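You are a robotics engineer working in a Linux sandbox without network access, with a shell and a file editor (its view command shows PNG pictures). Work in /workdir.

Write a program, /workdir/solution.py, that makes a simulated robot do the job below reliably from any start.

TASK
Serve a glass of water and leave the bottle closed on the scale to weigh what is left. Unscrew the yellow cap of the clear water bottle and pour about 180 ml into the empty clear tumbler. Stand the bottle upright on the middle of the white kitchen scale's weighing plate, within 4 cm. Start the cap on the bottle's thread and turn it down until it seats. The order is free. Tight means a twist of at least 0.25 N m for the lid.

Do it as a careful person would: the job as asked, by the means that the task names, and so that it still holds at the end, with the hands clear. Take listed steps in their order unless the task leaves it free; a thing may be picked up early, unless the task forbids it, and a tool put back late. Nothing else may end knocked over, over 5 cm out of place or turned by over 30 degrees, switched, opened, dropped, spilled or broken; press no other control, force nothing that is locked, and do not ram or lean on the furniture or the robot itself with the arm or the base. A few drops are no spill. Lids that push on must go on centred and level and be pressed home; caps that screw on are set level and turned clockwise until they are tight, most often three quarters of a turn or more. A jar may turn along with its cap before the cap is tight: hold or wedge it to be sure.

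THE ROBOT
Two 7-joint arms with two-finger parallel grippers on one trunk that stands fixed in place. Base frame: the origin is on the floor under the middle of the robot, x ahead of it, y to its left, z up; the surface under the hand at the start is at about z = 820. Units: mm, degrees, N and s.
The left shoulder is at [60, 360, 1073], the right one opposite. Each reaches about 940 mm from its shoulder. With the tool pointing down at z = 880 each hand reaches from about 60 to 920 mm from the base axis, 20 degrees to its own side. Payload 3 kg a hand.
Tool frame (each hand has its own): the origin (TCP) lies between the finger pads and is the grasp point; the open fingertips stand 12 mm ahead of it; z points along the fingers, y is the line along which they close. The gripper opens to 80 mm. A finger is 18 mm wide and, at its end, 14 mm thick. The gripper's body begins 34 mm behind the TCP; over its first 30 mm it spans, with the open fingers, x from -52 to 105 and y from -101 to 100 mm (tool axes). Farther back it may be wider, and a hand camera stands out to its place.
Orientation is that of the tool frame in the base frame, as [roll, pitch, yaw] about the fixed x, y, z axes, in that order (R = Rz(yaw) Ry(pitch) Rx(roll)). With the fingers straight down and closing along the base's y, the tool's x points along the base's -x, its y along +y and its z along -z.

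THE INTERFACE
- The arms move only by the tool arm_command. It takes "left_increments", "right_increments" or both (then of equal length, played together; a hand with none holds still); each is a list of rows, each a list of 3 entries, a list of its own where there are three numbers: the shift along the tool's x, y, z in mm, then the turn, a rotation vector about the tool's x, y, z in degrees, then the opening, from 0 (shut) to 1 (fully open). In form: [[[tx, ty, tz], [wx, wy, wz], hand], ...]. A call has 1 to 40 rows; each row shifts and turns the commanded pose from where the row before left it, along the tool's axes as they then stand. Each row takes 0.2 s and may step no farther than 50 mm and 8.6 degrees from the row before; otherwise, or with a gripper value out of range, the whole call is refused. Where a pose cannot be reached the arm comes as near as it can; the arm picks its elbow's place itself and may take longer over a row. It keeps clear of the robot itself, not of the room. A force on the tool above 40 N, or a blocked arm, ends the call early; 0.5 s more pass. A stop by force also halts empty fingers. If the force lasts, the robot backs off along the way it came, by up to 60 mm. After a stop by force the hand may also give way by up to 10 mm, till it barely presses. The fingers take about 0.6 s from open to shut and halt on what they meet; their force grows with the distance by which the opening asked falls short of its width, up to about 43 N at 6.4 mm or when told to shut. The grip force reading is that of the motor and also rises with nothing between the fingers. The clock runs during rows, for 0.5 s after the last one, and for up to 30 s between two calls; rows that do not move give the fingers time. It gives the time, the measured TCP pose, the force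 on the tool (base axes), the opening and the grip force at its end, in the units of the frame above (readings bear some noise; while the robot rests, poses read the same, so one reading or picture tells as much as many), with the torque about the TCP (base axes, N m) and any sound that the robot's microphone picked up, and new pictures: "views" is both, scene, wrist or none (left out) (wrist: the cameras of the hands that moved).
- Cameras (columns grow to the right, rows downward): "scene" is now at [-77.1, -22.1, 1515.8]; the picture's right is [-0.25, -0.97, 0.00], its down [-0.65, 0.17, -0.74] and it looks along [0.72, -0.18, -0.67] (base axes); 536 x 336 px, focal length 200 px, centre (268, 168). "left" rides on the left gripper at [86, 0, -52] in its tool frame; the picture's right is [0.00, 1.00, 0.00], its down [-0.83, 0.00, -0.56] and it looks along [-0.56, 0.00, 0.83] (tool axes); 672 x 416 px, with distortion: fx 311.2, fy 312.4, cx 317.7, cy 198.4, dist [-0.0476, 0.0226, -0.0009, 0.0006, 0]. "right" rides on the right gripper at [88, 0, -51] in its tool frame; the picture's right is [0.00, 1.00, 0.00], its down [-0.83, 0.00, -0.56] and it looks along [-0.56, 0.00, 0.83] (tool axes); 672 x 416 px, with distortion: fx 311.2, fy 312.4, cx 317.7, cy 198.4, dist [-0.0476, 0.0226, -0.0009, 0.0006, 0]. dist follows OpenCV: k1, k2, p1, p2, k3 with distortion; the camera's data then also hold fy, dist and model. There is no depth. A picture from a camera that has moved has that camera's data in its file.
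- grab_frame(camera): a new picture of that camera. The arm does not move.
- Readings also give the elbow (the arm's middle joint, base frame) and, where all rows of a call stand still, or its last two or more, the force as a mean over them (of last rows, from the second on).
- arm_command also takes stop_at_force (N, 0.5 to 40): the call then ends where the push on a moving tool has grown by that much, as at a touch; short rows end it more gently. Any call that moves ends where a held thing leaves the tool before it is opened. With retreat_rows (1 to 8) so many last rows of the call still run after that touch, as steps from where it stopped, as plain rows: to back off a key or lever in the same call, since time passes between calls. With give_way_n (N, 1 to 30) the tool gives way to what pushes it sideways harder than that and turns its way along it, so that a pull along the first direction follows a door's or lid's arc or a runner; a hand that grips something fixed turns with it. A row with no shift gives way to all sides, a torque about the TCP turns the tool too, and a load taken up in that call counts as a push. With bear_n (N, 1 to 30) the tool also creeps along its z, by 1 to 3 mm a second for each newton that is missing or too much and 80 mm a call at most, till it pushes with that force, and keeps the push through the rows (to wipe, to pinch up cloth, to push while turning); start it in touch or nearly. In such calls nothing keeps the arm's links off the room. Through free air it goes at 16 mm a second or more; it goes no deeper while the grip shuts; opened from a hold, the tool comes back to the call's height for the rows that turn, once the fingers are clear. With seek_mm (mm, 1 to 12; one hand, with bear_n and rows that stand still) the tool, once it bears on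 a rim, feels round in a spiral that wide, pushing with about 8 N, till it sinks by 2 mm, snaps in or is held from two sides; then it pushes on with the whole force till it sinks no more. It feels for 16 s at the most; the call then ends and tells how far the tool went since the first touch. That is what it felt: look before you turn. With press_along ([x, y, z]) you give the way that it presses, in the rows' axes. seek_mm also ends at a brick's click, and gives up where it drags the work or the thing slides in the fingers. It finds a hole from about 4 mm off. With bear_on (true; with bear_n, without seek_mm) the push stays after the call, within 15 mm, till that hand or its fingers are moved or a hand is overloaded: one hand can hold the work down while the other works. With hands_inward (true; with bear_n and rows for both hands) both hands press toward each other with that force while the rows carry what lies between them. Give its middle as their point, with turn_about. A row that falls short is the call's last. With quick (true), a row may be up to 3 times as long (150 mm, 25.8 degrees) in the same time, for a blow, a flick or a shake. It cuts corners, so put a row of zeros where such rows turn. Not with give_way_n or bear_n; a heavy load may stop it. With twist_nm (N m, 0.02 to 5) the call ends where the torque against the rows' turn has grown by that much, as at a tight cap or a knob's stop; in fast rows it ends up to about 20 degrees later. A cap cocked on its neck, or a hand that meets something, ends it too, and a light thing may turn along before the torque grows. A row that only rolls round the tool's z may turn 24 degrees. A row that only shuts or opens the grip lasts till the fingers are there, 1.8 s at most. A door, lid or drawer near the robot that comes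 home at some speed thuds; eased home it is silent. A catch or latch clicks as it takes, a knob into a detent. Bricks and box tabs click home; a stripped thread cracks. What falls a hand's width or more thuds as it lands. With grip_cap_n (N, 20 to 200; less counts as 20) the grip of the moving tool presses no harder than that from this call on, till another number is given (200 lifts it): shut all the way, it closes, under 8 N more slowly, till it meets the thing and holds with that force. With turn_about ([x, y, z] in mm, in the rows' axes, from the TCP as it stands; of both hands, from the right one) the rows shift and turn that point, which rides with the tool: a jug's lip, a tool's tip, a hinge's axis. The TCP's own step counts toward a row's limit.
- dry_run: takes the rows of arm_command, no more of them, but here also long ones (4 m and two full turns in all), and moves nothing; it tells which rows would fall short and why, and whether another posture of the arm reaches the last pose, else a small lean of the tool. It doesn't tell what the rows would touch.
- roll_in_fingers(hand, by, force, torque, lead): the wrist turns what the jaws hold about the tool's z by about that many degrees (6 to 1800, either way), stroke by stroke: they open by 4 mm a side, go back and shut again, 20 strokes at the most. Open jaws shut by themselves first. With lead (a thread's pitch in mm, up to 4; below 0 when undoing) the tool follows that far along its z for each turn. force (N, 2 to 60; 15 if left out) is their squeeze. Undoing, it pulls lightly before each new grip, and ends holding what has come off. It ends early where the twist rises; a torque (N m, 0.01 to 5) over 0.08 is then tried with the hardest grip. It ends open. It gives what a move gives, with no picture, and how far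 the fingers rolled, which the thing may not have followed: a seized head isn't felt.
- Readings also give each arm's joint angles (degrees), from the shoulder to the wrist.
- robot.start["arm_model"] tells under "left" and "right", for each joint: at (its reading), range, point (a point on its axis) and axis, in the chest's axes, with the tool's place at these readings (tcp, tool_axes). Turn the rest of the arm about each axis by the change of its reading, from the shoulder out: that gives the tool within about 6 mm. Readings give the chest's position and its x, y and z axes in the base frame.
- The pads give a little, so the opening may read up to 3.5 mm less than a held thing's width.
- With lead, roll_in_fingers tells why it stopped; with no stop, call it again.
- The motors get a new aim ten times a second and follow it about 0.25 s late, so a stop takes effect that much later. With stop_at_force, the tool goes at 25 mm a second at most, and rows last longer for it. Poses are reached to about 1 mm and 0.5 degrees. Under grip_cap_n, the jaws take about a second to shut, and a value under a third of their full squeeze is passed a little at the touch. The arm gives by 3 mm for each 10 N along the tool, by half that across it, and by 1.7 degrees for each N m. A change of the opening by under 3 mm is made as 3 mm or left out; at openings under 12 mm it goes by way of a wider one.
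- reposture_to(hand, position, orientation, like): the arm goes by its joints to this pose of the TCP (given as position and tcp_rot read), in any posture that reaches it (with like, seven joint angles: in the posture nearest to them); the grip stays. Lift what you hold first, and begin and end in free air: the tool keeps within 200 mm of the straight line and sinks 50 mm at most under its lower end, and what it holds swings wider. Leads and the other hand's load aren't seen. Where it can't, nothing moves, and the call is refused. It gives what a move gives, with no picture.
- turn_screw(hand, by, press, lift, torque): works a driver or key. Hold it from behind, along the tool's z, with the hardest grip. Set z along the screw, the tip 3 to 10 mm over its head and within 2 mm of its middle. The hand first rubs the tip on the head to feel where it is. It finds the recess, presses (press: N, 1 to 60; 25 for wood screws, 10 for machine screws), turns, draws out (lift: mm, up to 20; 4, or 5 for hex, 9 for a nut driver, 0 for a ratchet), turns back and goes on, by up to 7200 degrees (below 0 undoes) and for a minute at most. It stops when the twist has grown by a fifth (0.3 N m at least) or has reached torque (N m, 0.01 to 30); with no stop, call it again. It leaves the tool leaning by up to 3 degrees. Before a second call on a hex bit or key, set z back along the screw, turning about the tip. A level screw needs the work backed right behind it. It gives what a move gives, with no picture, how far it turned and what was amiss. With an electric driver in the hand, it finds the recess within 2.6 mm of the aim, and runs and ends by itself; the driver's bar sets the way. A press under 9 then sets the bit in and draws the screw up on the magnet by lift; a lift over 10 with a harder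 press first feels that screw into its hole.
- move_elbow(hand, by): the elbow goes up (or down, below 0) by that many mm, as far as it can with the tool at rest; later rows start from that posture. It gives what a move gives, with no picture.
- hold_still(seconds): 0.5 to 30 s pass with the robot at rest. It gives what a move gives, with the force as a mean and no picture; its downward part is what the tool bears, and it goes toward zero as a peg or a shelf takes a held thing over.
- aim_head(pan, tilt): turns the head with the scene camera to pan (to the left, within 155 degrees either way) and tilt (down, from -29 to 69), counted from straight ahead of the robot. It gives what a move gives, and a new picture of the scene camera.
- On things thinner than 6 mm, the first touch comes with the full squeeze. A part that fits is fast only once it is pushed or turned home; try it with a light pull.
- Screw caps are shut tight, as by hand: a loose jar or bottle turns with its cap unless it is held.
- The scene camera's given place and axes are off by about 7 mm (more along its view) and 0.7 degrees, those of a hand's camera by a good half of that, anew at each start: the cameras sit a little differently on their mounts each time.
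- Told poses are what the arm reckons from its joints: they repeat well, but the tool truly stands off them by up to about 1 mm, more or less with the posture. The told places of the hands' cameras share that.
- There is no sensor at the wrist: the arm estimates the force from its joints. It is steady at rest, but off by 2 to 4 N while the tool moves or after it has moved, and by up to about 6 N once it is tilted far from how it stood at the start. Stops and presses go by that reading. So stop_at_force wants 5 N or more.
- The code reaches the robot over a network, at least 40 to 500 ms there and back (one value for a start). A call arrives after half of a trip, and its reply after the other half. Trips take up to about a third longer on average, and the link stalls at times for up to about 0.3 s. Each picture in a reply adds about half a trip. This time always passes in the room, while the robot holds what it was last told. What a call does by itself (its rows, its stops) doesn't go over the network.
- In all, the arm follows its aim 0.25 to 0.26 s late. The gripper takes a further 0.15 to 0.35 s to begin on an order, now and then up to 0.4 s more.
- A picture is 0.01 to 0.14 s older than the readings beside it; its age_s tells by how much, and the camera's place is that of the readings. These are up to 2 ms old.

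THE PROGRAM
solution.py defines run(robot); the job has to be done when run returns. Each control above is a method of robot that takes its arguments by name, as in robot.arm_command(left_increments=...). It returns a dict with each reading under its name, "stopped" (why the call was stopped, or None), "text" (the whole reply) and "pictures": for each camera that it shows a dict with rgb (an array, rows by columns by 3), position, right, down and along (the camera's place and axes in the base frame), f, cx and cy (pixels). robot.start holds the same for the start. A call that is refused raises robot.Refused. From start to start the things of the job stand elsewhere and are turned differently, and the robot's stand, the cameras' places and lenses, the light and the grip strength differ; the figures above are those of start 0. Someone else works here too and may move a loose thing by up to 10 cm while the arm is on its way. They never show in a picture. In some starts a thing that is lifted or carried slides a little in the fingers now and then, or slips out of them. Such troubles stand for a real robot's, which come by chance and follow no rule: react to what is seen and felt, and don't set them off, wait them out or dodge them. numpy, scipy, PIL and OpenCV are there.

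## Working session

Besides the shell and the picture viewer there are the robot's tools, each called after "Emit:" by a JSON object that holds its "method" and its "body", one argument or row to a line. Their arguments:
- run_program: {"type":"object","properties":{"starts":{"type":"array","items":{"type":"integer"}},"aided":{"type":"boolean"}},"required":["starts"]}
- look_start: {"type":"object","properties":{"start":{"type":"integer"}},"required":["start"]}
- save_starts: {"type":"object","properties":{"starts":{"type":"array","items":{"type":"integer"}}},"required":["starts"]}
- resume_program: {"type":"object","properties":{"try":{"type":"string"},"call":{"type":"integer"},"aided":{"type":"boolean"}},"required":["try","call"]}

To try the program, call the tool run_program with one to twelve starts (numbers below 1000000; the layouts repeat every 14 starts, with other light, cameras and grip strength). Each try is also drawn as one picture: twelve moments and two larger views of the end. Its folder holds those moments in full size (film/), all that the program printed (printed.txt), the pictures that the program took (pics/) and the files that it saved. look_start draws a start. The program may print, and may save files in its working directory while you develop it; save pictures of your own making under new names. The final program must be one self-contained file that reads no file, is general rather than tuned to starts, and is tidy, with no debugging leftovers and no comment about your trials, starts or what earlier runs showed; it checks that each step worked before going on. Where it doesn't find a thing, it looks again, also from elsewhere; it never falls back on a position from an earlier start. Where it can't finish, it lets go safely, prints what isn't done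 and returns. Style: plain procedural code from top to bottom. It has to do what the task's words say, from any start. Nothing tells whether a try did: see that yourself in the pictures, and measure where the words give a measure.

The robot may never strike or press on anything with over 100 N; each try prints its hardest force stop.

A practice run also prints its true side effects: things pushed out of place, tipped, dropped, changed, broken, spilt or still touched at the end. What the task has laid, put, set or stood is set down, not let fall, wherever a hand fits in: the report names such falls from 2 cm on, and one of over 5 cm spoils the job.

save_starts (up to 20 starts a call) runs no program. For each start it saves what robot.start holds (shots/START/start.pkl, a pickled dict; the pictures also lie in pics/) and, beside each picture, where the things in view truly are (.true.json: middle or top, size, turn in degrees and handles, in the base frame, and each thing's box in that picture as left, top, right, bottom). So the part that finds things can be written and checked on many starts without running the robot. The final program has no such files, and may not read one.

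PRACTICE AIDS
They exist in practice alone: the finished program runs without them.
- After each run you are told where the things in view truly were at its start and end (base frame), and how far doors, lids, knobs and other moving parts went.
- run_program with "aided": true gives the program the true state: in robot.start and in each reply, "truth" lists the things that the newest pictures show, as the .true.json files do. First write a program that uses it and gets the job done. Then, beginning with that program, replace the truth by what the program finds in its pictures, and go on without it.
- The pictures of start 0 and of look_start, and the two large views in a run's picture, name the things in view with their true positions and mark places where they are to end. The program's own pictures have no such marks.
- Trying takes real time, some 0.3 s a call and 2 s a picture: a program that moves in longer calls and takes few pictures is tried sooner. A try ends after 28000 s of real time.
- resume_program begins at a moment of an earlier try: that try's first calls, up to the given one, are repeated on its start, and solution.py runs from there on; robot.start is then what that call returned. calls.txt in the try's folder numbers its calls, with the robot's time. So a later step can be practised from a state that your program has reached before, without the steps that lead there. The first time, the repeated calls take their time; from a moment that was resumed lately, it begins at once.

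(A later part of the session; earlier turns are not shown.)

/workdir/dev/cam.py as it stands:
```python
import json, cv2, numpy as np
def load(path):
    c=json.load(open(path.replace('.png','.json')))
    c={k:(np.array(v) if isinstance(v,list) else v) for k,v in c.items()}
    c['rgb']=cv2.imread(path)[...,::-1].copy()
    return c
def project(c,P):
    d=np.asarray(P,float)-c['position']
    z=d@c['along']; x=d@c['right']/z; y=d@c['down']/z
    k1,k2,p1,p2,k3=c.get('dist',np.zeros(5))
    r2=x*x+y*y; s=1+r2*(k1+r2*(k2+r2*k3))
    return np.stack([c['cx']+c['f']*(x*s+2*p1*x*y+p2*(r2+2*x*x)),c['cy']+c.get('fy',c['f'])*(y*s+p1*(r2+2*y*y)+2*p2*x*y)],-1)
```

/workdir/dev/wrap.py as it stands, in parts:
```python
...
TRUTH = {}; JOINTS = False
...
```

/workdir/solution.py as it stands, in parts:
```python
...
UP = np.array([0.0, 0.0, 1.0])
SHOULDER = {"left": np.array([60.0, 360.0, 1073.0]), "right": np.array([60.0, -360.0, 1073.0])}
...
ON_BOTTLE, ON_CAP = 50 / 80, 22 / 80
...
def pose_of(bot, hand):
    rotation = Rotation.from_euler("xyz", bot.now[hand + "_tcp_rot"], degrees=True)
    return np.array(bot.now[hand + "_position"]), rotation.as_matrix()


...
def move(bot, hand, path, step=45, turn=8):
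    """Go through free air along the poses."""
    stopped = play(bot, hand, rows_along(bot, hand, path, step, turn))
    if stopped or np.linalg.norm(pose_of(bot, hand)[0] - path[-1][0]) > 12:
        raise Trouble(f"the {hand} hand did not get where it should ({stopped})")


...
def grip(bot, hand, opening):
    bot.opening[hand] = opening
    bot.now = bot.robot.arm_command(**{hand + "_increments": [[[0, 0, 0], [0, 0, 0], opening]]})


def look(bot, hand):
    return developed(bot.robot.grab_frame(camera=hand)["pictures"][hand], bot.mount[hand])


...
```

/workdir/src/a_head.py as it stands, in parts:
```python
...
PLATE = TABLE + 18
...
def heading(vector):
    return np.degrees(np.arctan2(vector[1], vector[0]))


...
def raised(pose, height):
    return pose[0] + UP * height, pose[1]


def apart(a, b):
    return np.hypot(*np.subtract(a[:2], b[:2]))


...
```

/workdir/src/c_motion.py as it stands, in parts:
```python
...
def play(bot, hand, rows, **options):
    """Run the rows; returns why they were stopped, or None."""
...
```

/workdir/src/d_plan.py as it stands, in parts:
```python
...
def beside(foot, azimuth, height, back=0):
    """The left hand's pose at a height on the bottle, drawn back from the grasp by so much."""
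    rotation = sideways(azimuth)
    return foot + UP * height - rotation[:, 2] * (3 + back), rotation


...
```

```bash
cd /workdir; grep -v -E "TEXT every row|dry_run" runs/013_start22/printed.txt | cut -c1-220 | tail -130; ls runs/013_start22/pics runs/013_start100/pics
```

```text
 43 arm R 1  t62.9 w82 p[746.2 -163.7 1052.0] e[179.9 0.1 84.0] F[0.3 1.1 0.6] M[-0.15 0.13 0.08] g[59.4 30.6] q7 104.9
 44 arm R 7  t65.1 w86 p[746.2 -163.9 1052.4] e[-179.9 -0.2 114.1] F[-1.3 2.7 -0.2] M[-0.22 0.06 -0.02] g[59.4 30.6] q7 76.2
      TRUE lid [746.0, -165.0, 1048.0] 30.0 0
 45 arm R 23  t70.5 w99 p[746.1 -163.3 1055.0] e[-180.0 -0.1 24.1] F[0.8 -1.1 1.5] M[-0.14 0.02 0.04] g[59.4 30.4] q7 -182.0
      TRUE water bottle [746.0, -164.0, 945.0] 0.0 0
      TRUE lid [745.0, -164.0, 1051.0] -57.0 0
 46 arm R 5 {'stop_at_force': 8} t72.3 w103 p[746.2 -163.3 1068.2] e[-179.9 -0.1 23.8] F[0.1 0.6 -0.1] M[0.0 0.06 0.06] g[59.4 30.4] q7 -181.9
      TRUE water bottle [746.0, -165.0, 945.0] 0.0 0
      TRUE lid [746.0, -164.0, 1064.0] -57.0 0
 47 arm R 2  t73.6 w105 p[746.5 -164.3 1103.2] e[-179.9 0.0 23.8] F[-0.3 1.4 -0.6] M[-0.07 0.13 0.03] g[59.4 30.4] q7 -182.3
      TRUE lid [746.0, -164.0, 1099.0] -57.0 0
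 48 arm R 6  t75.6 w109 p[746.9 -164.0 1103.2] e[-180.0 0.0 -102.6] F[0.1 0.5 -0.4] M[-0.15 -0.03 -0.01] g[59.4 30.4] q7 -60.3
      TRUE lid [747.0, -163.0, 1099.0] 177.0 0
      TRUE lid [747.0, -163.0, 1099.0] 176.0 0
 50 arm R 7  t78.9 w117 p[582.8 -354.7 1214.4] e[179.9 3.9 -108.2] F[0.7 1.4 0.8] M[-0.1 0.1 0.09] g[59.4 30.4] q7 -73.0
      TRUE lid [583.0, -354.0, 1211.0] 174.0 4
 51 arm L 2  t80.2 w119 p[741.8 -166.4 945.2] e[-73.8 -90.0 -80.6] F[0.2 2.7 -5.8] M[-0.37 0.31 -0.21] g[59.4 30.4] q7 -66.6
      TRUE water bottle [746.0, -165.0, 956.0] 0.0 0
      TRUE lid [583.0, -354.0, 1210.0] 174.0 4
 52 arm L 4  t81.8 w122 p[742.5 -167.3 1044.2] e[-138.6 -89.8 -15.8] F[-1.7 2.3 -4.2] M[-0.26 0.51 -0.41] g[59.4 30.4] q7 -70.0
      TRUE water bottle [747.0, -165.0, 1055.0] 0.0 0
      TRUE lid [584.0, -354.0, 1210.0] 174.0 4
      TRUE water bottle [746.0, -165.0, 1056.0] 0.0 0
      TRUE lid [584.0, -353.0, 1210.0] 174.0 4
 54 arm R 5  t84.7 w128 p[686.9 -333.4 1271.1] e[-179.9 36.4 -109.2] F[1.8 0.5 0.2] M[-0.08 0.46 0.19] g[59.4 30.4] q7 -83.7
      TRUE lid [688.0, -331.0, 1269.0] 170.0 36
 55 grab_frame R  
   SEEN bottle's neck [112.2   0.    5.7]
 56 arm L 1  t86.2 w131 p[742.5 -167.6 1050.5] e[-110.8 -90.0 -43.6] F[-1.3 2.7 -3.9] M[-0.49 0.45 -0.5] g[59.4 30.4] q7 -70.4
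      TRUE water bottle [747.0, -165.0, 1061.0] 0.0 0
      TRUE water bottle [747.0, -165.0, 1062.0] 0.0 0
   CHOSE 5.061520606801626 13.2
 58 arm L 10  t89.5 w139 p[629.9 104.1 1051.3] e[-71.7 -89.6 -103.4] F[0.3 1.1 -2.8] M[-0.45 0.52 -0.16] g[59.4 30.4] q7 -26.9
      TRUE water bottle [635.0, 104.0, 1062.0] -21.0 0
      TRUE lid [687.0, -331.0, 1268.0] 170.0 36
      TRUE water bottle [635.0, 104.0, 1062.0] -20.0 0
 60 arm R 4  t91.5 w143 p[631.4 -197.2 1239.3] e[179.9 17.9 -94.5] F[1.3 0.8 0.4] M[-0.09 0.28 0.11] g[59.4 30.4] q7 -77.3
      TRUE water bottle [635.0, 104.0, 1061.0] -20.0 0
      TRUE lid [631.0, -195.0, 1236.0] -173.0 18
 61 grab_frame R  
      TRUE lid [631.0, -195.0, 1235.0] -173.0 18
   SEEN glass [650. -16. 911.]
 62 arm L 12  t95.3 w150 p[633.8 102.6 965.2] e[-90.5 -35.4 -84.7] F[-0.3 1.6 -3.2] M[-0.42 0.41 -0.23] g[59.4 30.4] q7 -73.6
      TRUE water bottle [639.0, 94.0, 972.0] -10.0 54
      TRUE water bottle [640.0, 95.0, 971.0] -10.0 54
 64 grab_frame R  
      TRUE water bottle [640.0, 95.0, 971.0] -10.0 55
   SEEN glass None
 66 arm R 3  t98.1 w156 p[562.6 -198.5 1241.1] e[179.9 19.7 -114.4] F[1.2 0.8 0.1] M[-0.13 0.24 0.07] g[59.4 30.4] q7 -58.0
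      TRUE water bottle [639.0, 94.0, 971.0] -10.0 55
      TRUE lid [563.0, -197.0, 1238.0] 167.0 20
 67 grab_frame R  
      TRUE water bottle [639.0, 95.0, 971.0] -10.0 55
   SEEN glass None
      TRUE water bottle [640.0, 95.0, 971.0] -10.0 55
      TRUE lid [564.0, -197.0, 1238.0] 167.0 20
 69 arm R 3  t101.2 w161 p[519.4 -144.8 1237.7] e[-179.6 17.9 -134.3] F[0.1 -0.7 0.0] M[0.14 0.05 0.13] g[59.4 30.4] q7 -28.2
      TRUE water bottle [639.0, 95.0, 971.0] -10.0 55
      TRUE lid [520.0, -144.0, 1234.0] 147.0 18
 70 grab_frame R  
   SEEN glass None
 72 arm R 5  t104.0 w167 p[564.5 -325.2 1256.7] e[179.8 28.6 -105.2] F[0.9 1.7 -1.1] M[-0.11 0.27 0.07] g[59.4 30.4] q7 -82.8
      TRUE lid [565.0, -323.0, 1254.0] 175.0 29
 73 grab_frame R  
      TRUE water bottle [640.0, 94.0, 971.0] -10.0 55
      TRUE lid [565.0, -323.0, 1254.0] 175.0 28
   SEEN glass None
      TRUE water bottle [640.0, 95.0, 971.0] -10.0 55
      TRUE lid [565.0, -323.0, 1254.0] 176.0 28
 75 arm R 6  t107.2 w173 p[388.4 -167.9 1254.1] e[-179.9 26.9 -149.1] F[0.8 0.4 0.6] M[-0.06 0.08 0.0] g[59.4 30.4] q7 -17.9
      TRUE water bottle [639.0, 95.0, 971.0] -10.0 55
      TRUE lid [390.0, -167.0, 1251.0] 132.0 27
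 76 grab_frame R  
      TRUE water bottle [640.0, 95.0, 971.0] -10.0 55
   SEEN glass None
Stopped: the glass is not to be seen.
 77 arm L 26  t113.8 w186 p[743.2 -164.0 1050.7] e[-52.8 -89.7 -122.1] F[-0.6 2.5 -5.0] M[-0.54 0.38 -0.31] g[59.4 30.4] q7 -55.0
      TRUE water bottle [748.0, -164.0, 1062.0] -20.0 0
      TRUE lid [390.0, -167.0, 1251.0] 131.0 27
 78 arm L 3  t115.2 w189 p[742.3 -165.4 983.9] e[63.2 -89.9 121.8] F[-0.8 1.7 -4.7] M[-0.4 0.39 -0.25] g[59.4 30.4] q7 -49.8
      TRUE water bottle [747.0, -165.0, 995.0] -20.0 0
 79 arm L 21 {'stop_at_force': 5} t120.0 w202 p[743.5 -163.4 933.6] e[81.8 -90.0 103.2] F[-0.6 2.1 -2.0] M[-0.47 0.52 -0.33] g[59.4 30.4] q7 -47.3
      STOP stopped in row 19 (left hand): the force on the tool changed by as much as was asked; the commanded pose now lies on the row's line, as far along as t
      TRUE water bottle [748.0, -163.0, 945.0] -20.0 0
 80 arm L 1  t121.4 w205 p[742.6 -163.2 933.8] e[77.7 -90.0 107.3] F[0.3 1.8 1.5] M[-0.57 0.47 -0.24] g[80.1 30.4] q7 -47.1
      TRUE water bottle [748.0, -164.0, 944.0] -20.0 0
 81 arm L 3  t122.8 w208 p[682.9 -167.9 933.3] e[80.2 -90.0 104.8] F[0.3 1.2 1.0] M[-0.44 0.48 -0.14] g[80.1 30.4] q7 -42.8
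Traceback (most recent call last):
  File "solution.py", line 883, in run
    served = serve(bot, seen, full)
  File "solution.py", line 727, in serve
    grams = bring_to_scale(bot, seen, (now + error - 4, then + error))
  File "solution.py", line 671, in bring_to_scale
    pour(bot, seen, *tilts)
    ~~~~^^^^^^^^^^^^^^^^^^^
  File "solution.py", line 709, in pour
    glass, seen.mouth = search(bot, glass_and_mouth, rim + UP * 130, "glass")
                        ~~~~~~^^^^^^^^^^^^^^^^^^^^^^^^^^^^^^^^^^^^^^^^^^^^^^^
  File "solution.py", line 501, in search
    raise Trouble(f"the {what} is not to be seen")
<run_path>.Trouble: the glass is not to be seen

During handling of the above exception, another exception occurred:

Traceback (most recent call last):
  File "solution.py", line 936, in run
    _run(Logged(robot))
    ~~~~^^^^^^^^^^^^^^^
  File "solution.py", line 897, in run
    let_go_safely(bot, seen)
    ~~~~~~~~~~~~~^^^^^^^^^^^
  File "solution.py", line 866, in let_go_safely
    put_down(bot, seen)
    ~~~~~~~~^^^^^^^^^^^
  File "solution.py", line 849, in put_cap_away
    spots = sorted(block((620, 880), (-200, 200), (TABLE + 30, TABLE + 30)),
                   ~~~~~^^^^^^^^^^^^^^^^^^^^^^^^^^^^^^^^^^^^^^^^^^^^^^^^^^^
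  File "solution.py", line 96, in block
    return np.array(list(product(*(np.linspace(a, b, 2 + (b - a) // 20) for a, b in spans))))
                         ~~~~~~~^^^^^^^^^^^^^^^^^^^^^^^^^^^^^^^^^^^^^^^^^^^^^^^^^^^^^^^^^^^
  File "solution.py", line 96, in <genexpr>
    return np.array(list(product(*(np.linspace(a, b, 2 + (b - a) // 20) for a, b in spans))))
                                   ~~~~~~~~~~~^^^^^^^^^^^^^^^^^^^^^^^^^
TypeError: 'float' object cannot be interpreted as an integer
runs/013_start100/pics:
000_left.json
000_left.png
000_right.json
000_right.png
000_scene.json
000_scene.png
004_left.json
004_left.png
005_right.json
005_right.png
008_left.json
008_left.png
010_left.json
010_left.png
021_right.json
021_right.png
028_right.json
028_right.png
035_left.json
035_left.png
039_left.json
039_left.png
041_left.json
041_left.png
047_right.json
047_right.png
050_right.json
050_right.png
071_right.json
071_right.png
077_right.json
077_right.png
082_right.json
082_right.png
085_right.json
085_right.png
088_right.json
088_right.png
092_right.json
092_right.png
105_right.json
105_right.png
112_left.json
112_left.png
115_left.json
115_left.png
118_left.json
118_left.png
123_right.json
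123_right.png
126_right.json
126_right.png
127_right.json
127_right.png
151_left.json
151_left.png
153_left.json
153_left.png
155_left.json
155_left.png
157_right.json
157_right.png
160_right.json
160_right.png
164_right.json
164_right.png
167_right.json
167_right.png
170_right.json
170_right.png

runs/013_start22/pics:
000_left.json
000_left.png
000_right.json
000_right.png
000_scene.json
000_scene.png
004_left.json
004_left.png
005_right.json
005_right.png
008_left.json
008_left.png
011_left.json
011_left.png
024_right.json
024_right.png
032_left.json
032_left.png
036_left.json
036_left.png
038_left.json
038_left.png
044_right.json
044_right.png
047_right.json
047_right.png
068_right.json
068_right.png
075_right.json
075_right.png
079_right.json
079_right.png
082_right.json
082_right.png
086_right.json
086_right.png
089_right.json
089_right.png
093_right.json
093_right.png
```

```bash
cd /workdir; cat dev/show.py dev/base.py; python3 dev/show.py /tmp/m.png 3 1 runs/013_start22/pics/0{75,79,82,86,89,93}_right.png; grep -v -E "TEXT every row|dry_run" runs/013_start100/printed.txt | cut -c1-220 | sed -n '/^ *9[0-9] /,/^110/p' | head -70
```

```text
import sys,cv2,numpy as np
# usage: show.py out cols scale files...   (wrist pictures are turned upright with suffix :r)
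out,cols,sc=sys.argv[1],int(sys.argv[2]),float(sys.argv[3])
ims=[]
for f in sys.argv[4:]:
    r=f.endswith(':r'); f=f[:-2] if r else f
    im=cv2.imread(f)
    if r: im=im[::-1,::-1]
    im=cv2.resize(im,(int(672*sc),int(416*sc)),interpolation=cv2.INTER_CUBIC)
    im=np.clip(im*(210/np.percentile(im,97)),0,255).astype(np.uint8)
    cv2.putText(im,'/'.join(f.split('/')[-3::2]),(5,15),0,0.45,(0,255,255),1)
    ims.append(im)
while len(ims)%cols: ims.append(ims[0]*0)
cv2.imwrite(out,np.vstack([np.hstack(ims[i:i+cols]) for i in range(0,len(ims),cols)]))
import sys,glob,pickle,json,re; sys.path.insert(0,'/workdir/dev')
from cam import load
SRC=open('/workdir/src/a_head.py').read()+open('/workdir/src/b_vision.py').read()
exec(SRC)
np.set_printoptions(precision=1,suppress=True,linewidth=200)
def mounts(n):
    s=pickle.load(open(f'/workdir/shots/{n}/start.pkl','rb'))
    return {h:mounting_error(s['pictures'][h],(np.array(s[h+'_position']),Rotation.from_euler('xyz',s[h+'_tcp_rot'],degrees=True).as_matrix())) for h in('left','right')}
 90 arm L 21 {'stop_at_force': 5} t113.9 w288 p[743.9 -181.4 938.9] e[-5.6 -90.0 175.1] F[3.6 2.5 1.4] M[-0.16 0.35 0.35] g[58.1 30.8] q7 -37.5
      STOP stopped in row 18 (left hand): the force on the tool changed by as much as was asked; the commanded pose now lies on the row's line, as far along as t
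      TRUE water bottle [748.0, -181.0, 945.0] 95.0 0
 91 arm L 1  t115.1 w291 p[744.0 -181.3 939.1] e[-17.2 -90.0 -173.2] F[3.1 2.2 4.1] M[-0.07 0.38 0.38] g[80.0 30.8] q7 -37.5
      TRUE water bottle [747.0, -181.0, 944.0] 95.0 0
 92 arm L 3  t116.2 w293 p[685.4 -170.4 939.1] e[150.3 -90.0 19.1] F[1.2 2.4 2.8] M[0.02 0.25 0.15] g[80.0 30.8] q7 -32.5
 93 arm L 4  t117.6 w296 p[567.0 -147.5 991.4] e[175.7 -89.9 -6.2] F[2.5 1.7 4.0] M[0.08 0.47 0.19] g[80.0 30.8] q7 -31.0
 94 grab_frame L  
   SEEN bottle [ 752.1 -184.1  838. ] glass [802.  52. 911.]
   OCR [2 4 3] [[94.0, 66.0], [93.0, 54.0], [95.0, 76.0]]
   WEIGHT 243 off 5.626737146029469
The glass holds 178 ml.
   CHOSE (np.float64(-10.17397495632877), 95.0) 101.6
 96 arm L 4  t119.8 w302 p[679.7 -170.7 1093.9] e[-0.9 -90.0 170.8] F[2.4 4.2 3.3] M[0.0 0.28 -0.03] g[80.0 30.8] q7 -44.0
 97 grab_frame L  
   SEEN bottle [ 747.4 -183.3  838. ] glass None
 98 arm L 2  t121.0 w304 p[675.4 -170.9 1009.0] e[16.4 -89.8 153.5] F[3.0 3.2 4.2] M[-0.09 0.44 0.1] g[80.0 30.8] q7 -36.4
 99 grab_frame L  
      TRUE lid [584.0, -364.0, 1210.0] -100.0 5
   SEEN bottle [ 747.3 -183.6  838. ] glass None
100 arm L 3  t122.3 w307 p[685.0 -173.2 933.4] e[15.0 -89.6 154.8] F[2.0 3.3 3.0] M[0.0 0.35 0.02] g[80.0 30.8] q7 -32.5
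101 arm L 4  t123.7 w309 p[744.7 -182.7 931.7] e[115.6 -89.7 54.3] F[3.4 3.2 2.9] M[-0.09 0.32 0.01] g[80.0 30.8] q7 -37.3
      TRUE lid [584.0, -363.0, 1210.0] -100.0 5
102 arm L 1  t124.8 w311 p[744.6 -182.7 932.4] e[-154.2 -89.8 -35.9] F[2.8 4.1 4.9] M[-0.04 0.36 0.06] g[57.8 30.8] q7 -37.7
      TRUE water bottle [747.0, -183.0, 945.0] 96.0 0
103 arm R 6  t126.8 w318 p[746.9 -182.8 1096.1] e[179.8 0.0 -152.1] F[-0.9 1.1 0.9] M[-0.09 -0.05 -0.14] g[59.1 30.8] q7 -14.3
      TRUE lid [746.0, -184.0, 1092.0] -144.0 1
104 grab_frame R  
      TRUE lid [747.0, -184.0, 1092.0] -144.0 1
105 arm R 9  t129.3 w327 p[747.0 -183.8 1097.1] e[179.9 0.1 27.4] F[-1.1 2.5 0.5] M[-0.29 -0.14 -0.09] g[58.0 30.8] q7 -186.6
      TRUE water bottle [747.0, -183.0, 944.0] 95.0 0
      TRUE lid [748.0, -184.0, 1092.0] 36.0 1
106 grab_frame R  
   SEEN neck [ 747.1 -182.3  838. ] [ 747.6 -183.5  838. ]
107 grab_frame R  
   SEEN cap [-0.1  0.  -0.4]
108 arm R 1  t131.1 w334 p[747.8 -183.6 1068.0] e[-179.7 -0.1 28.3] F[0.2 1.9 -0.2] M[-0.16 -0.02 -0.15] g[58.0 30.8] q7 -187.4
      TRUE lid [749.0, -184.0, 1063.0] 37.0 1
109 arm R 10 {'stop_at_force': 6} t133.3 w339 p[747.2 -182.1 1056.0] e[-180.0 0.0 28.3] F[-1.1 3.2 0.2] M[-0.24 -0.1 -0.11] g[58.0 30.8] q7 -187.0
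      STOP stopped in row 8 (right hand): the force on the tool changed by as much as was asked; the commanded pose now lies on the row's line, as far along as t
      TRUE water bottle [748.0, -183.0, 945.0] 95.0 0
      TRUE lid [748.0, -182.0, 1051.0] 37.0 0
   TOUCH 4.383533941823089
110 arm R 1  t134.1 w341 p[747.2 -182.1 1056.0] e[-180.0 0.0 28.3] F[-1.2 3.1 0.4] M[-0.25 -0.09 -0.09] g[58.0 30.8] q7 -187.0
```

View /tmp/m.png

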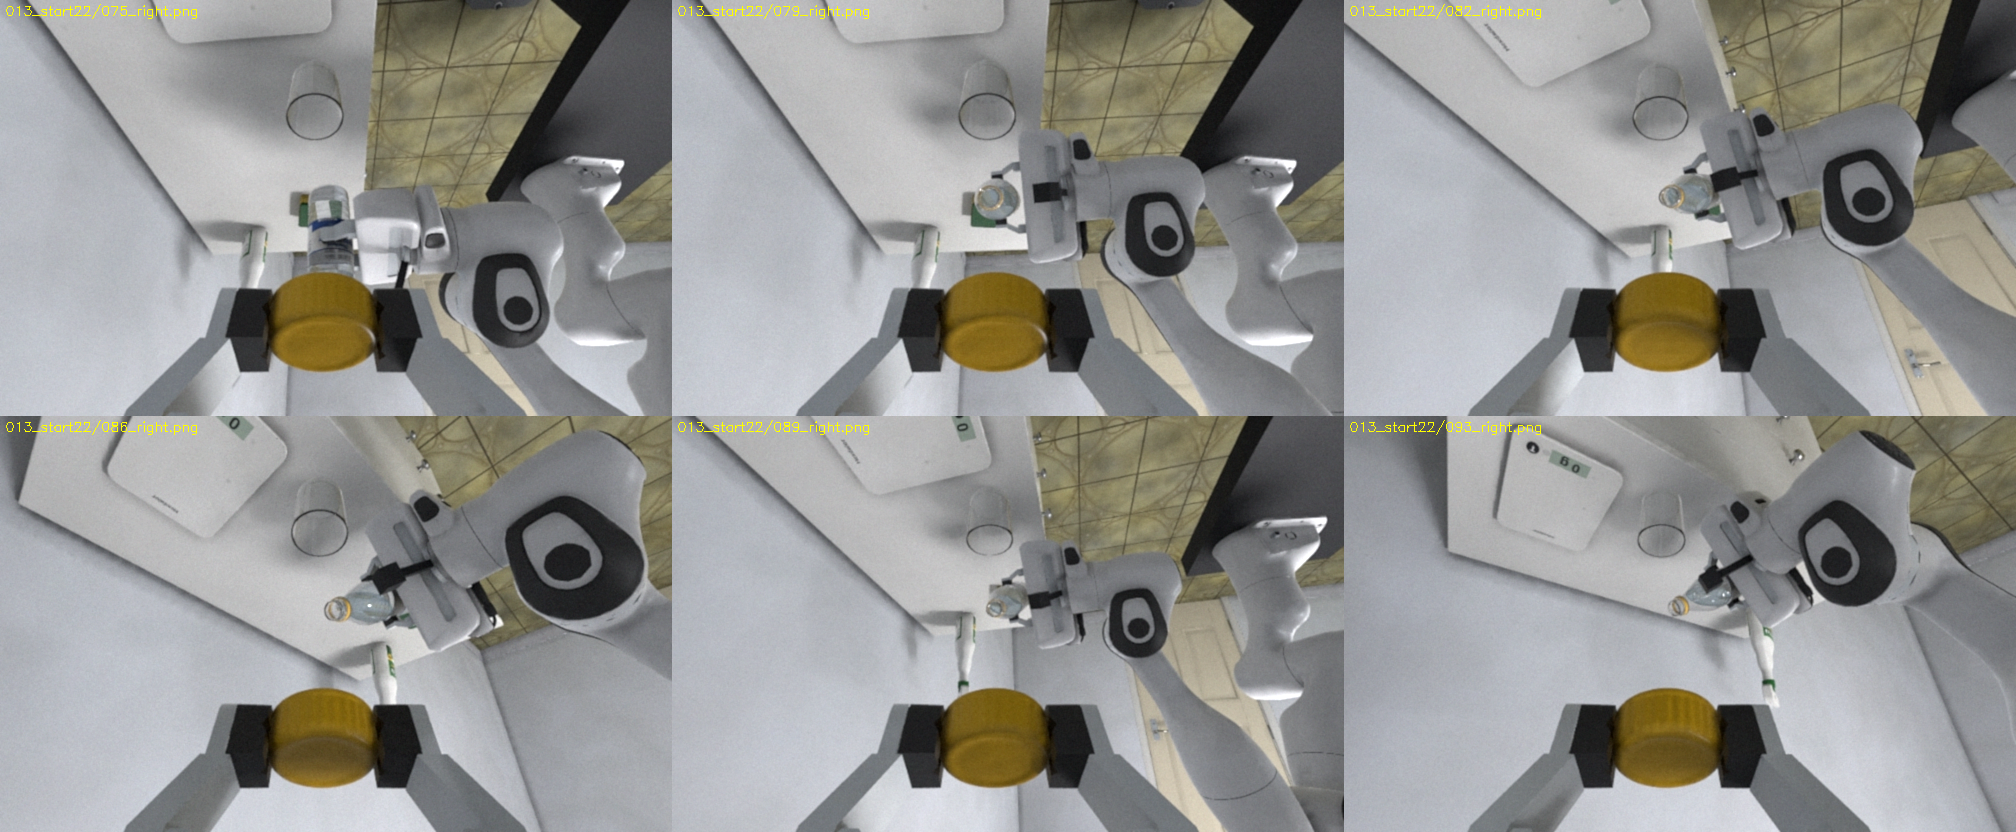

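```bash
cd /workdir; sed -n '118,152p' runs/013_start100/calls.txt | cut -c1-200; grep -h -o "g\[[0-9.]* " runs/*/printed.txt | sort | uniq -c | sort -k2 | head -60
```

```text
118 152.7 s arm_command
119 154.1 s arm_command
120 155.3 s arm_command
121 156.2 s arm_command
122 157.0 s arm_command
123 157.1 s dry_run
124 159.0 s arm_command
125 160.2 s arm_command
126 161.3 s arm_command
127 162.8 s arm_command
128 162.8 s grab_frame
129 164.7 s arm_command
130 164.7 s grab_frame
131 166.4 s arm_command
132 166.4 s grab_frame
133 167.0 s dry_run
134 167.1 s grab_frame
135 167.5 s dry_run
136 168.6 s arm_command
137 168.7 s grab_frame
138 169.0 s dry_run
139 170.2 s arm_command
140 170.3 s grab_frame
141 170.7 s dry_run
142 173.0 s arm_command
143 173.1 s grab_frame
144 173.5 s dry_run
145 175.2 s arm_command
146 175.3 s grab_frame
147 177.2 s arm_command
148 178.3 s arm_command
      2 g[24.8 
      1 g[25.1 
      5 g[25.2 
      1 g[25.3 
      1 g[25.8 
      1 g[26.0 
      1 g[26.3 
      1 g[26.9 
      2 g[30.4 
     10 g[30.6 
      1 g[30.8 
      1 g[49.5 
      1 g[49.7 
      1 g[50.4 
     11 g[57.6 
      1 g[57.8 
     22 g[57.9 
     11 g[58.0 
     45 g[58.1 
     23 g[58.3 
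     19 g[58.5 
      1 g[58.7 
      1 g[59.1 
      2 g[59.2 
      7 g[59.3 
     68 g[59.4 
      1 g[59.5 
      1 g[59.6 
      6 g[60.0 
      7 g[79.4 
     12 g[79.6 
      4 g[79.8 
      3 g[79.9 
     36 g[80.0 
     71 g[80.1 
```

```bash
cd /workdir; cat > dev/exp.sh <<'EOF'
#!/bin/bash
cd /workdir; cat src/[a-e]_*.py $1 dev/wrap.py > solution.py
EOF
chmod +x dev/exp.sh
cat > dev/x1.py <<'EOF'

def run(robot):
    bot = SimpleNamespace(robot=robot, now=robot.start, opening={"left": ON_BOTTLE, "right": 0.6})
    bot.mount = {h: np.zeros(6) for h in SHOULDER}
    look(bot, "left"); look(bot, "right")
    for o in (58/80, 62/80, 66/80, 72/80, 1):
        grip(bot, "left", o)
        look(bot, "right")
    look(bot, "left")
    p, R = pose_of(bot, "left")
    move(bot, "left", [(p - R[:, 2] * 10, R)], step=5)
    look(bot, "right")
    move(bot, "left", [(p - R[:, 2] * 10 - UP * 6, R)], step=3)
    look(bot, "right")
    move(bot, "left", [(p - R[:, 2] * 20 - UP * 6, R)], step=3)
    look(bot, "right"); look(bot, "left")
EOF
dev/exp.sh dev/x1.py
```

```text
(no output)
```

Emit:
{"method": "resume_program", "body": {
  "try": "013_start100",
  "call": 124,
  "aided": true
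}}

```text
start 100: the program ran to its end; ended at 172 s after 20 calls; force stops 0; side effects: none; picture: runs/014_start100/film.png
truly, at the start (base frame, mm): water bottle middle [756.0, 176.0, 926.0], turned 115.0 degrees; tumbler middle [798.0, 52.0, 866.0], turned 144.0 degrees; kitchen scale pan top [747.0, -180.0, 838.0], turned -90.0 degrees; lid middle [756.0, 176.0, 1030.0], turned 115.0 degrees; kitchen scale tare button middle [643.0, -235.0, 839.0], slid to -0.0 (shut 0.0, open 2.0); sponge middle [679.0, 320.0, 836.0]; kitchen scale middle [729.0, -180.0, 829.0], turned -90.0 degrees
truly, at the end (base frame, mm): water bottle middle [746.0, -185.0, 944.0], turned 95.0 degrees; tumbler middle [798.0, 52.0, 866.0], turned 144.0 degrees; kitchen scale middle [729.0, -180.0, 829.0], turned -90.0 degrees; lid middle [746.0, -185.0, 1048.0], turned 126.0 degrees; kitchen scale tare button middle [643.0, -235.0, 839.0], slid to -0.0 (shut 0.0, open 2.0); top chest drawer middle [718.0, 100.0, 696.0], slid to 0.0 (shut 0.0, open 343.0)
truly, parts that move: kitchen scale tare button slides from 0 (shut) to 2 (open) mm: -0 at the start, -0 to -0 on the way, -0 at the end; spray bottle trigger turns from 0 (shut) to 20 (open) degrees: -0 at the start, -0 to -0 on the way, -0 at the end; top chest drawer slides from 0 (shut) to 343 (open) mm: 0 at the start, 0 to 0 on the way, 0 at the end; second chest drawer slides from 0 (shut) to 343 (open) mm: 0 at the start, 0 to 0 on the way, 0 at the end
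      TRUE water bottle [748.0, -183.0, 947.0] 94.0 0
      TRUE tumbler [798.0, 52.0, 866.0] 144.0 0
      TRUE kitchen scale pan [747.0, -180.0, 838.0] -90.0 None
      TRUE lid [748.0, -183.0, 1051.0] 124.0 0
  1 grab_frame L  
      TRUE water bottle [748.0, -184.0, 947.0] 94.0 0
      TRUE lid [747.0, -184.0, 1051.0] 124.0 0
  2 grab_frame R  
  3 arm L 1  t160.7 w4 p[745.9 -183.2 935.9] e[11.7 -89.7 156.4] F[4.3 3.1 2.4] M[-0.08 0.18 0.08] g[61.0 47.9] q7 -35.7
      TRUE water bottle [744.0, -183.0, 947.0] 101.0 1
      TRUE lid [744.0, -182.0, 1050.0] 132.0 1
  4 grab_frame R  
      TRUE water bottle [745.0, -183.0, 947.0] 101.0 1
  5 arm L 1  t162.4 w8 p[746.0 -183.2 935.7] e[-6.3 -89.8 174.5] F[3.9 4.6 2.8] M[-0.08 0.12 -0.14] g[62.7 47.9] q7 -35.9
      TRUE water bottle [745.0, -183.0, 947.0] 100.0 1
      TRUE lid [745.0, -182.0, 1050.0] 131.0 1
  6 grab_frame R  
  7 arm L 1  t164.6 w13 p[745.8 -182.5 935.5] e[2.8 -89.8 165.3] F[2.4 1.7 2.5] M[-0.08 0.23 0.29] g[65.9 47.9] q7 -35.7
      TRUE water bottle [746.0, -184.0, 945.0] 95.0 0
      TRUE lid [746.0, -184.0, 1048.0] 126.0 0
  8 grab_frame R  
  9 arm L 1  t166.4 w15 p[745.8 -182.5 935.5] e[2.8 -89.8 165.4] F[2.7 2.5 2.0] M[-0.05 0.21 0.3] g[71.8 47.9] q7 -35.7
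      TRUE water bottle [746.0, -185.0, 944.0] 95.0 0
      TRUE lid [746.0, -185.0, 1048.0] 126.0 0
 10 grab_frame R  
 11 arm L 1  t167.7 w18 p[745.3 -183.2 936.4] e[3.6 -89.8 164.6] F[3.6 4.3 2.6] M[0.03 0.24 -0.03] g[80.0 47.9] q7 -35.8
 12 grab_frame R  
 13 grab_frame L  
 14 arm L 3  t169.1 w21 p[736.1 -181.0 936.7] e[-0.5 -89.8 168.7] F[2.5 3.5 4.1] M[0.11 0.26 -0.02] g[80.0 47.9] q7 -34.7
 15 grab_frame R  
 16 arm L 3  t170.4 w23 p[734.8 -181.4 930.0] e[3.8 -89.8 164.3] F[3.5 2.7 3.2] M[0.05 0.28 0.12] g[80.0 47.9] q7 -34.3
 17 grab_frame R  
 18 arm L 4  t171.9 w26 p[726.6 -179.1 930.7] e[3.2 -89.8 165.0] F[1.6 4.3 1.8] M[0.18 0.09 0.02] g[80.0 47.9] q7 -33.5
 19 grab_frame R  
 20 grab_frame L
```

```bash
cd /workdir; cat > dev/x1.py <<'EOF'

def run(robot):
    bot = SimpleNamespace(robot=robot, now=robot.start, opening={"left": ON_BOTTLE, "right": 0.6})
    bot.mount = {h: np.zeros(6) for h in SHOULDER}
    B = lambda: np.array(TRUTH['water bottle'][0])
    p, R = pose_of(bot, "left")
    az = heading(R[:, 2])
    def rel(tag):
        p, R = pose_of(bot, "left")
        print("REL", tag, ((B() - p) @ R).round(1), B()[2], bot.now["left_gripper_width"], bot.now["left_gripper_force"])
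    rel("start")
    grip(bot, "left", 1); rel("fast open")
    play(bot, "left", [[[0,0,0],[0,0,0],1]]*10); rel("waited")
    look(bot, "left"); look(bot, "right")
    move(bot, "left", [raised((p, R), -6)], step=3); rel("down 6")
    move(bot, "left", [raised((p, R), 5)], step=3); rel("up 5")
    rng = np.random.default_rng(0)
    for lift in (0, 4):
        for k in range(10):
            foot = np.array([*B()[:2], PLATE]) + [*rng.normal(0, 1.5, 2), 0]
            move(bot, "left", [beside(foot, az + rng.uniform(-8, 8), 95)])
            grip(bot, "left", ON_BOTTLE); rel("shut")
            if lift: move(bot, "left", [raised(pose_of(bot, "left"), lift)])
            grip(bot, "left", 1); rel("open lift %d" % lift)
EOF
dev/exp.sh dev/x1.py
```

```text
(no output)
```

Emit:
{"method": "resume_program", "body": {
  "try": "013_start100",
  "call": 124,
  "aided": true
}}

```text
start 100: the program ran to its end; ended at 238 s after 76 calls; force stops 0; side effects: none; picture: runs/015_start100/film.png
truly, at the start (base frame, mm): water bottle middle [756.0, 176.0, 926.0], turned 115.0 degrees; tumbler middle [798.0, 52.0, 866.0], turned 144.0 degrees; kitchen scale pan top [747.0, -180.0, 838.0], turned -90.0 degrees; lid middle [756.0, 176.0, 1030.0], turned 115.0 degrees; kitchen scale tare button middle [643.0, -235.0, 839.0], slid to -0.0 (shut 0.0, open 2.0); sponge middle [679.0, 320.0, 836.0]; kitchen scale middle [729.0, -180.0, 829.0], turned -90.0 degrees
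truly, at the end (base frame, mm): water bottle middle [716.0, -193.0, 944.0], turned 101.0 degrees; tumbler middle [798.0, 52.0, 866.0], turned 144.0 degrees; kitchen scale middle [729.0, -180.0, 829.0], turned -90.0 degrees; lid middle [716.0, -193.0, 1048.0], turned 132.0 degrees; kitchen scale tare button middle [643.0, -235.0, 839.0], slid to -0.0 (shut 0.0, open 2.0); top chest drawer middle [718.0, 100.0, 696.0], slid to 0.0 (shut 0.0, open 343.0)
truly, parts that move: kitchen scale tare button slides from 0 (shut) to 2 (open) mm: -0 at the start, -0 to -0 on the way, -0 at the end; top chest drawer slides from 0 (shut) to 343 (open) mm: 0 at the start, 0 to 0 on the way, 0 at the end
[32.3 -89.8 128.7] F[1.9 4.0 1.6] M[0.19 0.01 0.03] g[59.5 47.9] q7 -26.5
      TRUE water bottle [717.0, -193.0, 944.0] 103.0 0
      TRUE lid [717.0, -193.0, 1048.0] 133.0 0
REL shut [10.5  0.4  4.4] 944.0 59.5 46.5
 67 arm L 1  t229.1 w99 p[712.6 -191.0 935.8] e[44.5 -89.8 116.5] F[4.1 3.8 -0.1] M[0.16 0.17 -0.1] g[59.5 47.9] q7 -26.6
      TRUE water bottle [717.0, -192.0, 947.0] 103.0 0
      TRUE lid [717.0, -192.0, 1050.0] 133.0 0
 68 arm L 1  t230.2 w100 p[712.6 -191.0 937.1] e[40.0 -89.8 121.0] F[4.1 3.5 2.5] M[0.2 0.12 -0.11] g[79.4 47.9] q7 -26.6
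      TRUE water bottle [717.0, -192.0, 944.0] 103.0 0
      TRUE lid [717.0, -192.0, 1048.0] 133.0 0
REL open lift 4 [ 6.9 -0.5  4.5] 944.0 79.4 0.0
 69 arm L 1  t231.0 w101 p[712.9 -191.5 932.8] e[-98.2 -89.8 -94.2] F[2.9 3.4 3.8] M[-0.06 0.48 0.12] g[79.4 47.9] q7 -33.4
 70 arm L 1  t232.2 w102 p[712.2 -190.9 932.8] e[-96.2 -89.8 -96.3] F[2.0 2.1 3.6] M[-0.02 0.36 0.18] g[59.3 47.9] q7 -33.4
      TRUE water bottle [717.0, -192.0, 945.0] 103.0 0
      TRUE lid [717.0, -191.0, 1048.0] 133.0 0
REL shut [12.2 -0.   4.9] 945.0 59.3 46.8
 71 arm L 1  t232.9 w103 p[712.3 -191.0 936.5] e[-125.7 -89.8 -66.8] F[2.8 3.3 0.6] M[0.06 0.36 -0.11] g[59.3 47.9] q7 -33.5
      TRUE water bottle [717.0, -192.0, 948.0] 103.0 0
      TRUE lid [717.0, -191.0, 1051.0] 133.0 0
 72 arm L 1  t234.1 w105 p[712.5 -190.8 937.4] e[-120.5 -89.8 -72.0] F[1.7 3.1 2.9] M[-0.04 0.22 -0.16] g[80.0 47.9] q7 -33.5
      TRUE water bottle [717.0, -192.0, 944.0] 103.0 0
      TRUE lid [717.0, -192.0, 1048.0] 133.0 0
REL open lift 4 [6.6 0.2 4.6] 944.0 80.0 0.0
 73 arm L 1  t234.9 w106 p[714.7 -193.5 932.4] e[-81.6 -89.9 -117.7] F[2.9 3.4 3.2] M[0.14 0.22 0.09] g[80.0 47.9] q7 -26.7
 74 arm L 1  t236.0 w107 p[715.1 -193.1 932.7] e[-66.6 -90.0 -132.5] F[2.4 3.2 3.9] M[0.04 0.32 0.12] g[59.7 47.9] q7 -26.7
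      TRUE water bottle [716.0, -193.0, 945.0] 103.0 0
      TRUE lid [716.0, -193.0, 1048.0] 133.0 0
REL shut [12.3 -0.4  0.8] 945.0 59.7 46.8
 75 arm L 1  t236.8 w108 p[715.1 -192.9 936.0] e[-126.0 -89.8 -73.2] F[2.8 2.6 -0.6] M[0.01 0.15 0.13] g[59.7 47.9] q7 -27.0
      TRUE water bottle [716.0, -193.0, 948.0] 103.0 0
      TRUE lid [716.0, -194.0, 1051.0] 133.0 0
 76 arm L 1  t238.0 w110 p[715.1 -192.7 936.6] e[-114.5 -89.9 -84.7] F[3.4 4.5 1.6] M[-0.07 0.21 -0.2] g[79.6 47.9] q7 -27.0
      TRUE water bottle [716.0, -193.0, 944.0] 101.0 0
      TRUE lid [716.0, -193.0, 1048.0] 132.0 0
REL open lift 4 [ 7.4 -0.   0.9] 944.0 79.6 0.0
```

```bash
cd /workdir; grep -E "^REL" runs/015_start100/printed.txt; ls runs/015_start100/pics; python3 dev/show.py /tmp/m.png 2 1.4 runs/015_start100/pics/*_left.png runs/015_start100/pics/*_right.png 2>&1 | tail -1
```

```text
REL start [11.6 -0.4  2.1] 947.0 58.0 47.7
REL fast open [11.4  8.6 -3. ] 947.0 80.0 0.0
REL waited [11.5  8.4 -2. ] 947.0 80.0 0.0
REL down 6 [11.4  8.4 -2.2] 945.0 80.0 0.1
REL up 5 [11.6  8.1 -2.8] 947.0 80.0 0.0
REL shut [ 9.2 -0.2 -1.8] 945.0 59.1 43.6
REL open lift 0 [ 9.3  1.2 -2.3] 944.0 80.0 0.1
REL shut [12.4 -0.3  2.4] 945.0 59.3 44.2
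REL open lift 0 [11.4 -0.3  2.4] 944.0 80.0 0.0
REL shut [11.1 -0.1  1.9] 945.0 59.1 43.6
REL open lift 0 [11. -9. -3.] 945.0 80.0 0.0
REL shut [12.  -0.7  5.8] 944.0 58.1 39.5
REL open lift 0 [11.8  0.2  4.8] 944.0 80.0 0.1
REL shut [11.4  0.3  6.2] 945.0 59.5 45.1
REL open lift 0 [10.9  0.3  6.3] 944.0 80.0 0.1
REL shut [12.1 -0.2  4.4] 945.0 59.3 44.2
REL open lift 0 [11.1 -0.2  4.4] 944.0 80.0 0.1
REL shut [10.6 -0.2  2.1] 944.0 60.2 48.1
REL open lift 0 [11.5  8.4 -2.7] 945.0 80.0 0.0
REL shut [11.  -0.3 -0.7] 944.0 60.2 48.7
REL open lift 0 [11.9  8.3 -2.3] 945.0 80.0 0.1
REL shut [12.3  0.  -0.9] 945.0 58.9 42.5
REL open lift 0 [11.3  0.4 -1.1] 944.0 80.0 0.1
REL shut [12.1 -0.2  4.3] 945.0 59.5 46.2
REL open lift 0 [11.2 -0.2  4.3] 944.0 79.4 0.0
REL shut [12.5  0.2  3.5] 945.0 59.5 47.1
REL open lift 4 [ 7.1 -0.9  3.1] 944.0 80.0 0.1
REL shut [11.7  0.3  2.6] 945.0 59.5 45.8
REL open lift 4 [6.8 0.6 2.4] 944.0 79.4 0.1
REL shut [11.9  0.3  4.2] 945.0 58.7 44.9
REL open lift 4 [ 6.6 -0.4  3.4] 944.0 80.0 0.1
REL shut [12.7 -0.5 -0. ] 945.0 59.3 45.8
REL open lift 4 [ 7.1 -0.5  0.1] 944.0 80.0 0.1
REL shut [12.1 -0.1  2.6] 945.0 59.5 45.3
REL open lift 4 [7.3 0.5 1.7] 944.0 79.4 0.0
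REL shut [12.4 -0.2  4. ] 945.0 59.3 46.8
REL open lift 4 [7.1 1.1 4.2] 944.0 80.0 0.0
REL shut [12.1 -0.1  0.6] 945.0 58.7 42.7
REL open lift 4 [7.2 0.7 0.5] 944.0 79.8 0.0
REL shut [10.5  0.4  4.4] 944.0 59.5 46.5
REL open lift 4 [ 6.9 -0.5  4.5] 944.0 79.4 0.0
REL shut [12.2 -0.   4.9] 945.0 59.3 46.8
REL open lift 4 [6.6 0.2 4.6] 944.0 80.0 0.0
REL shut [12.3 -0.4  0.8] 945.0 59.7 46.8
REL open lift 4 [ 7.4 -0.   0.9] 944.0 79.6 0.0
151_left.json
151_left.png
152_right.json
152_right.png
```

```bash
cd /workdir; cat > dev/x1.py <<'EOF'

def run(robot):
    bot = SimpleNamespace(robot=robot, now=robot.start, opening={"left": ON_BOTTLE, "right": 0.6})
    bot.mount = {h: np.zeros(6) for h in SHOULDER}
    B = lambda: np.array(TRUTH['water bottle'][0])
    p, R = pose_of(bot, "left")
    az = heading(R[:, 2])
    def rel():
        p, R = pose_of(bot, "left")
        return "%s w%.1f f%.0f yaw%.0f" % (((B() - p) @ R).round(1)[1:], bot.now["left_gripper_width"], bot.now["left_gripper_force"], TRUTH['water bottle'][1])
    rng = np.random.default_rng(1)
    grip(bot, "left", 1)
    for cap, z in ((200, 7), (30, 2), (20, 2), (200, 2), (30, 7)):
        stuck = 0
        for k in range(22):
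            foot = np.array([*B()[:2], PLATE]) + [*rng.normal(0, 1, 2), 0]
            a = az + rng.uniform(-8, 8)
            move(bot, "left", [beside(foot, a, 95, z - 3)])
            bot.opening["left"] = ON_BOTTLE
            play(bot, "left", [[[0, 0, 0], [0, 0, 0], ON_BOTTLE]], grip_cap_n=cap)
            s = rel()
            if apart(B(), [747, -180]) > 12:
                move(bot, "left", [beside(np.array([747, -180, PLATE]), a, 98, z - 3)], step=8)
                move(bot, "left", [beside(np.array([747, -180, PLATE]), a, 95, z - 3)], step=8)
            grip(bot, "left", 1)
            p, R = pose_of(bot, "left")
            bad = abs((B() - p) @ R[:, 1]) > 5
            stuck += bad
            print("REL", cap, z, s, "->", rel(), "STUCK" if bad else "")
        print("REL SUM", cap, z, stuck)
EOF
dev/exp.sh dev/x1.py
```

```text
(no output)
```

Emit:
{"method": "resume_program", "body": {
  "try": "013_start100",
  "call": 124,
  "aided": true
}}

```text
start 100: the program ran to its end; ended at 554 s after 337 calls; force stops 0; side effects: none; picture: runs/016_start100/film.png
truly, at the start (base frame, mm): water bottle middle [756.0, 176.0, 926.0], turned 115.0 degrees; tumbler middle [798.0, 52.0, 866.0], turned 144.0 degrees; kitchen scale pan top [747.0, -180.0, 838.0], turned -90.0 degrees; lid middle [756.0, 176.0, 1030.0], turned 115.0 degrees; kitchen scale tare button middle [643.0, -235.0, 839.0], slid to -0.0 (shut 0.0, open 2.0); sponge middle [679.0, 320.0, 836.0]; kitchen scale middle [729.0, -180.0, 829.0], turned -90.0 degrees
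truly, at the end (base frame, mm): water bottle middle [748.0, -173.0, 944.0], turned 83.0 degrees; tumbler middle [798.0, 52.0, 866.0], turned 144.0 degrees; kitchen scale pan top [747.0, -180.0, 838.0], turned -90.0 degrees; kitchen scale middle [729.0, -180.0, 829.0], turned -90.0 degrees; lid middle [748.0, -173.0, 1048.0], turned 114.0 degrees; kitchen scale tare button middle [643.0, -235.0, 839.0], slid to -0.0 (shut 0.0, open 2.0); top chest drawer middle [718.0, 100.0, 696.0], slid to 0.0 (shut 0.0, open 343.0)
truly, parts that move: kitchen scale tare button slides from 0 (shut) to 2 (open) mm: -0 at the start, -0 to -0 on the way, -0 at the end; top chest drawer slides from 0 (shut) to 343 (open) mm: 0 at the start, 0 to 0 on the way, 0 at the end
arm L 1  t540.8 w467 p[739.4 -170.0 933.3] e[-117.7 -89.6 -76.4] F[3.8 3.8 1.4] M[0.04 0.09 -0.11] g[80.0 47.9] q7 -27.4
327 arm L 1 {'grip_cap_n': 30} t542.6 w469 p[739.7 -169.9 933.5] e[-104.7 -89.7 -89.4] F[3.9 2.5 2.3] M[0.07 0.27 -0.04] g[60.4 47.9] q7 -27.3
      TRUE water bottle [748.0, -172.0, 945.0] 82.0 0
328 arm L 1  t543.7 w470 p[739.7 -170.5 933.5] e[-108.7 -89.7 -85.4] F[2.3 2.8 1.6] M[-0.01 0.12 -0.09] g[80.0 47.9] q7 -27.4
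      TRUE water bottle [748.0, -173.0, 944.0] 82.0 0
      TRUE lid [748.0, -173.0, 1048.0] 112.0 0
REL 30 7 [-0.   8.5] w60.4 f27 yaw82 -> [0.4 8.6] w80.0 f0 yaw82 
329 arm L 1  t544.5 w471 p[742.7 -170.7 932.9] e[99.1 -90.0 61.8] F[3.7 4.4 2.0] M[0.04 0.25 -0.26] g[80.0 47.9] q7 -21.0
330 arm L 1 {'grip_cap_n': 30} t546.0 w472 p[742.7 -170.7 932.9] e[28.8 -90.0 132.1] F[3.8 4.9 2.0] M[0.13 0.17 -0.3] g[59.5 47.9] q7 -21.1
      TRUE water bottle [748.0, -172.0, 945.0] 82.0 0
      TRUE lid [748.0, -172.0, 1048.0] 113.0 0
331 arm L 1  t547.2 w474 p[743.0 -170.6 933.0] e[165.2 -89.8 -4.3] F[4.5 5.7 2.0] M[0.1 0.17 -0.4] g[80.0 47.9] q7 -21.2
      TRUE water bottle [748.0, -172.0, 944.0] 83.0 0
REL 30 7 [-0.5  5.4] w59.5 f24 yaw82 -> [-0.3  5.1] w80.0 f0 yaw83 
332 arm L 1  t548.0 w475 p[740.0 -170.7 932.5] e[-172.7 -89.7 -22.8] F[3.6 3.7 1.4] M[0.05 0.08 -0.12] g[80.0 47.9] q7 -25.6
333 arm L 1 {'grip_cap_n': 30} t549.5 w476 p[740.3 -170.8 932.5] e[-39.7 -90.0 -155.9] F[1.4 5.1 3.2] M[-0.02 0.25 -0.08] g[60.0 47.9] q7 -25.3
      TRUE water bottle [748.0, -173.0, 945.0] 83.0 0
      TRUE lid [748.0, -173.0, 1048.0] 114.0 0
334 arm L 1  t550.7 w477 p[740.3 -170.8 932.5] e[138.2 -90.0 26.2] F[1.3 5.1 3.2] M[-0.02 0.23 -0.07] g[80.0 47.9] q7 -25.3
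      TRUE water bottle [748.0, -173.0, 944.0] 83.0 0
REL 30 7 [0. 8.] w60.0 f26 yaw83 -> [0. 8.] w80.0 f0 yaw83 
335 arm L 1  t551.5 w478 p[740.5 -172.1 933.6] e[-36.4 -90.0 -159.1] F[1.9 4.6 2.3] M[-0.12 0.22 -0.09] g[80.0 47.9] q7 -25.5
336 arm L 1 {'grip_cap_n': 30} t553.0 w480 p[740.6 -171.9 933.6] e[108.3 -90.0 56.2] F[2.7 5.0 2.9] M[-0.09 0.26 -0.13] g[60.2 47.9] q7 -25.5
      TRUE water bottle [748.0, -174.0, 944.0] 83.0 0
      TRUE lid [748.0, -174.0, 1048.0] 114.0 0
337 arm L 1  t554.0 w481 p[740.6 -171.9 933.6] e[111.8 -90.0 52.6] F[2.5 4.8 2.7] M[-0.09 0.26 -0.14] g[80.0 47.9] q7 -25.5
      TRUE water bottle [748.0, -173.0, 944.0] 83.0 0
      TRUE lid [748.0, -173.0, 1048.0] 114.0 0
REL 30 7 [0.  7.7] w60.2 f26 yaw83 -> [-0.9  7.4] w80.0 f0 yaw83 
REL SUM 30 7 0
```

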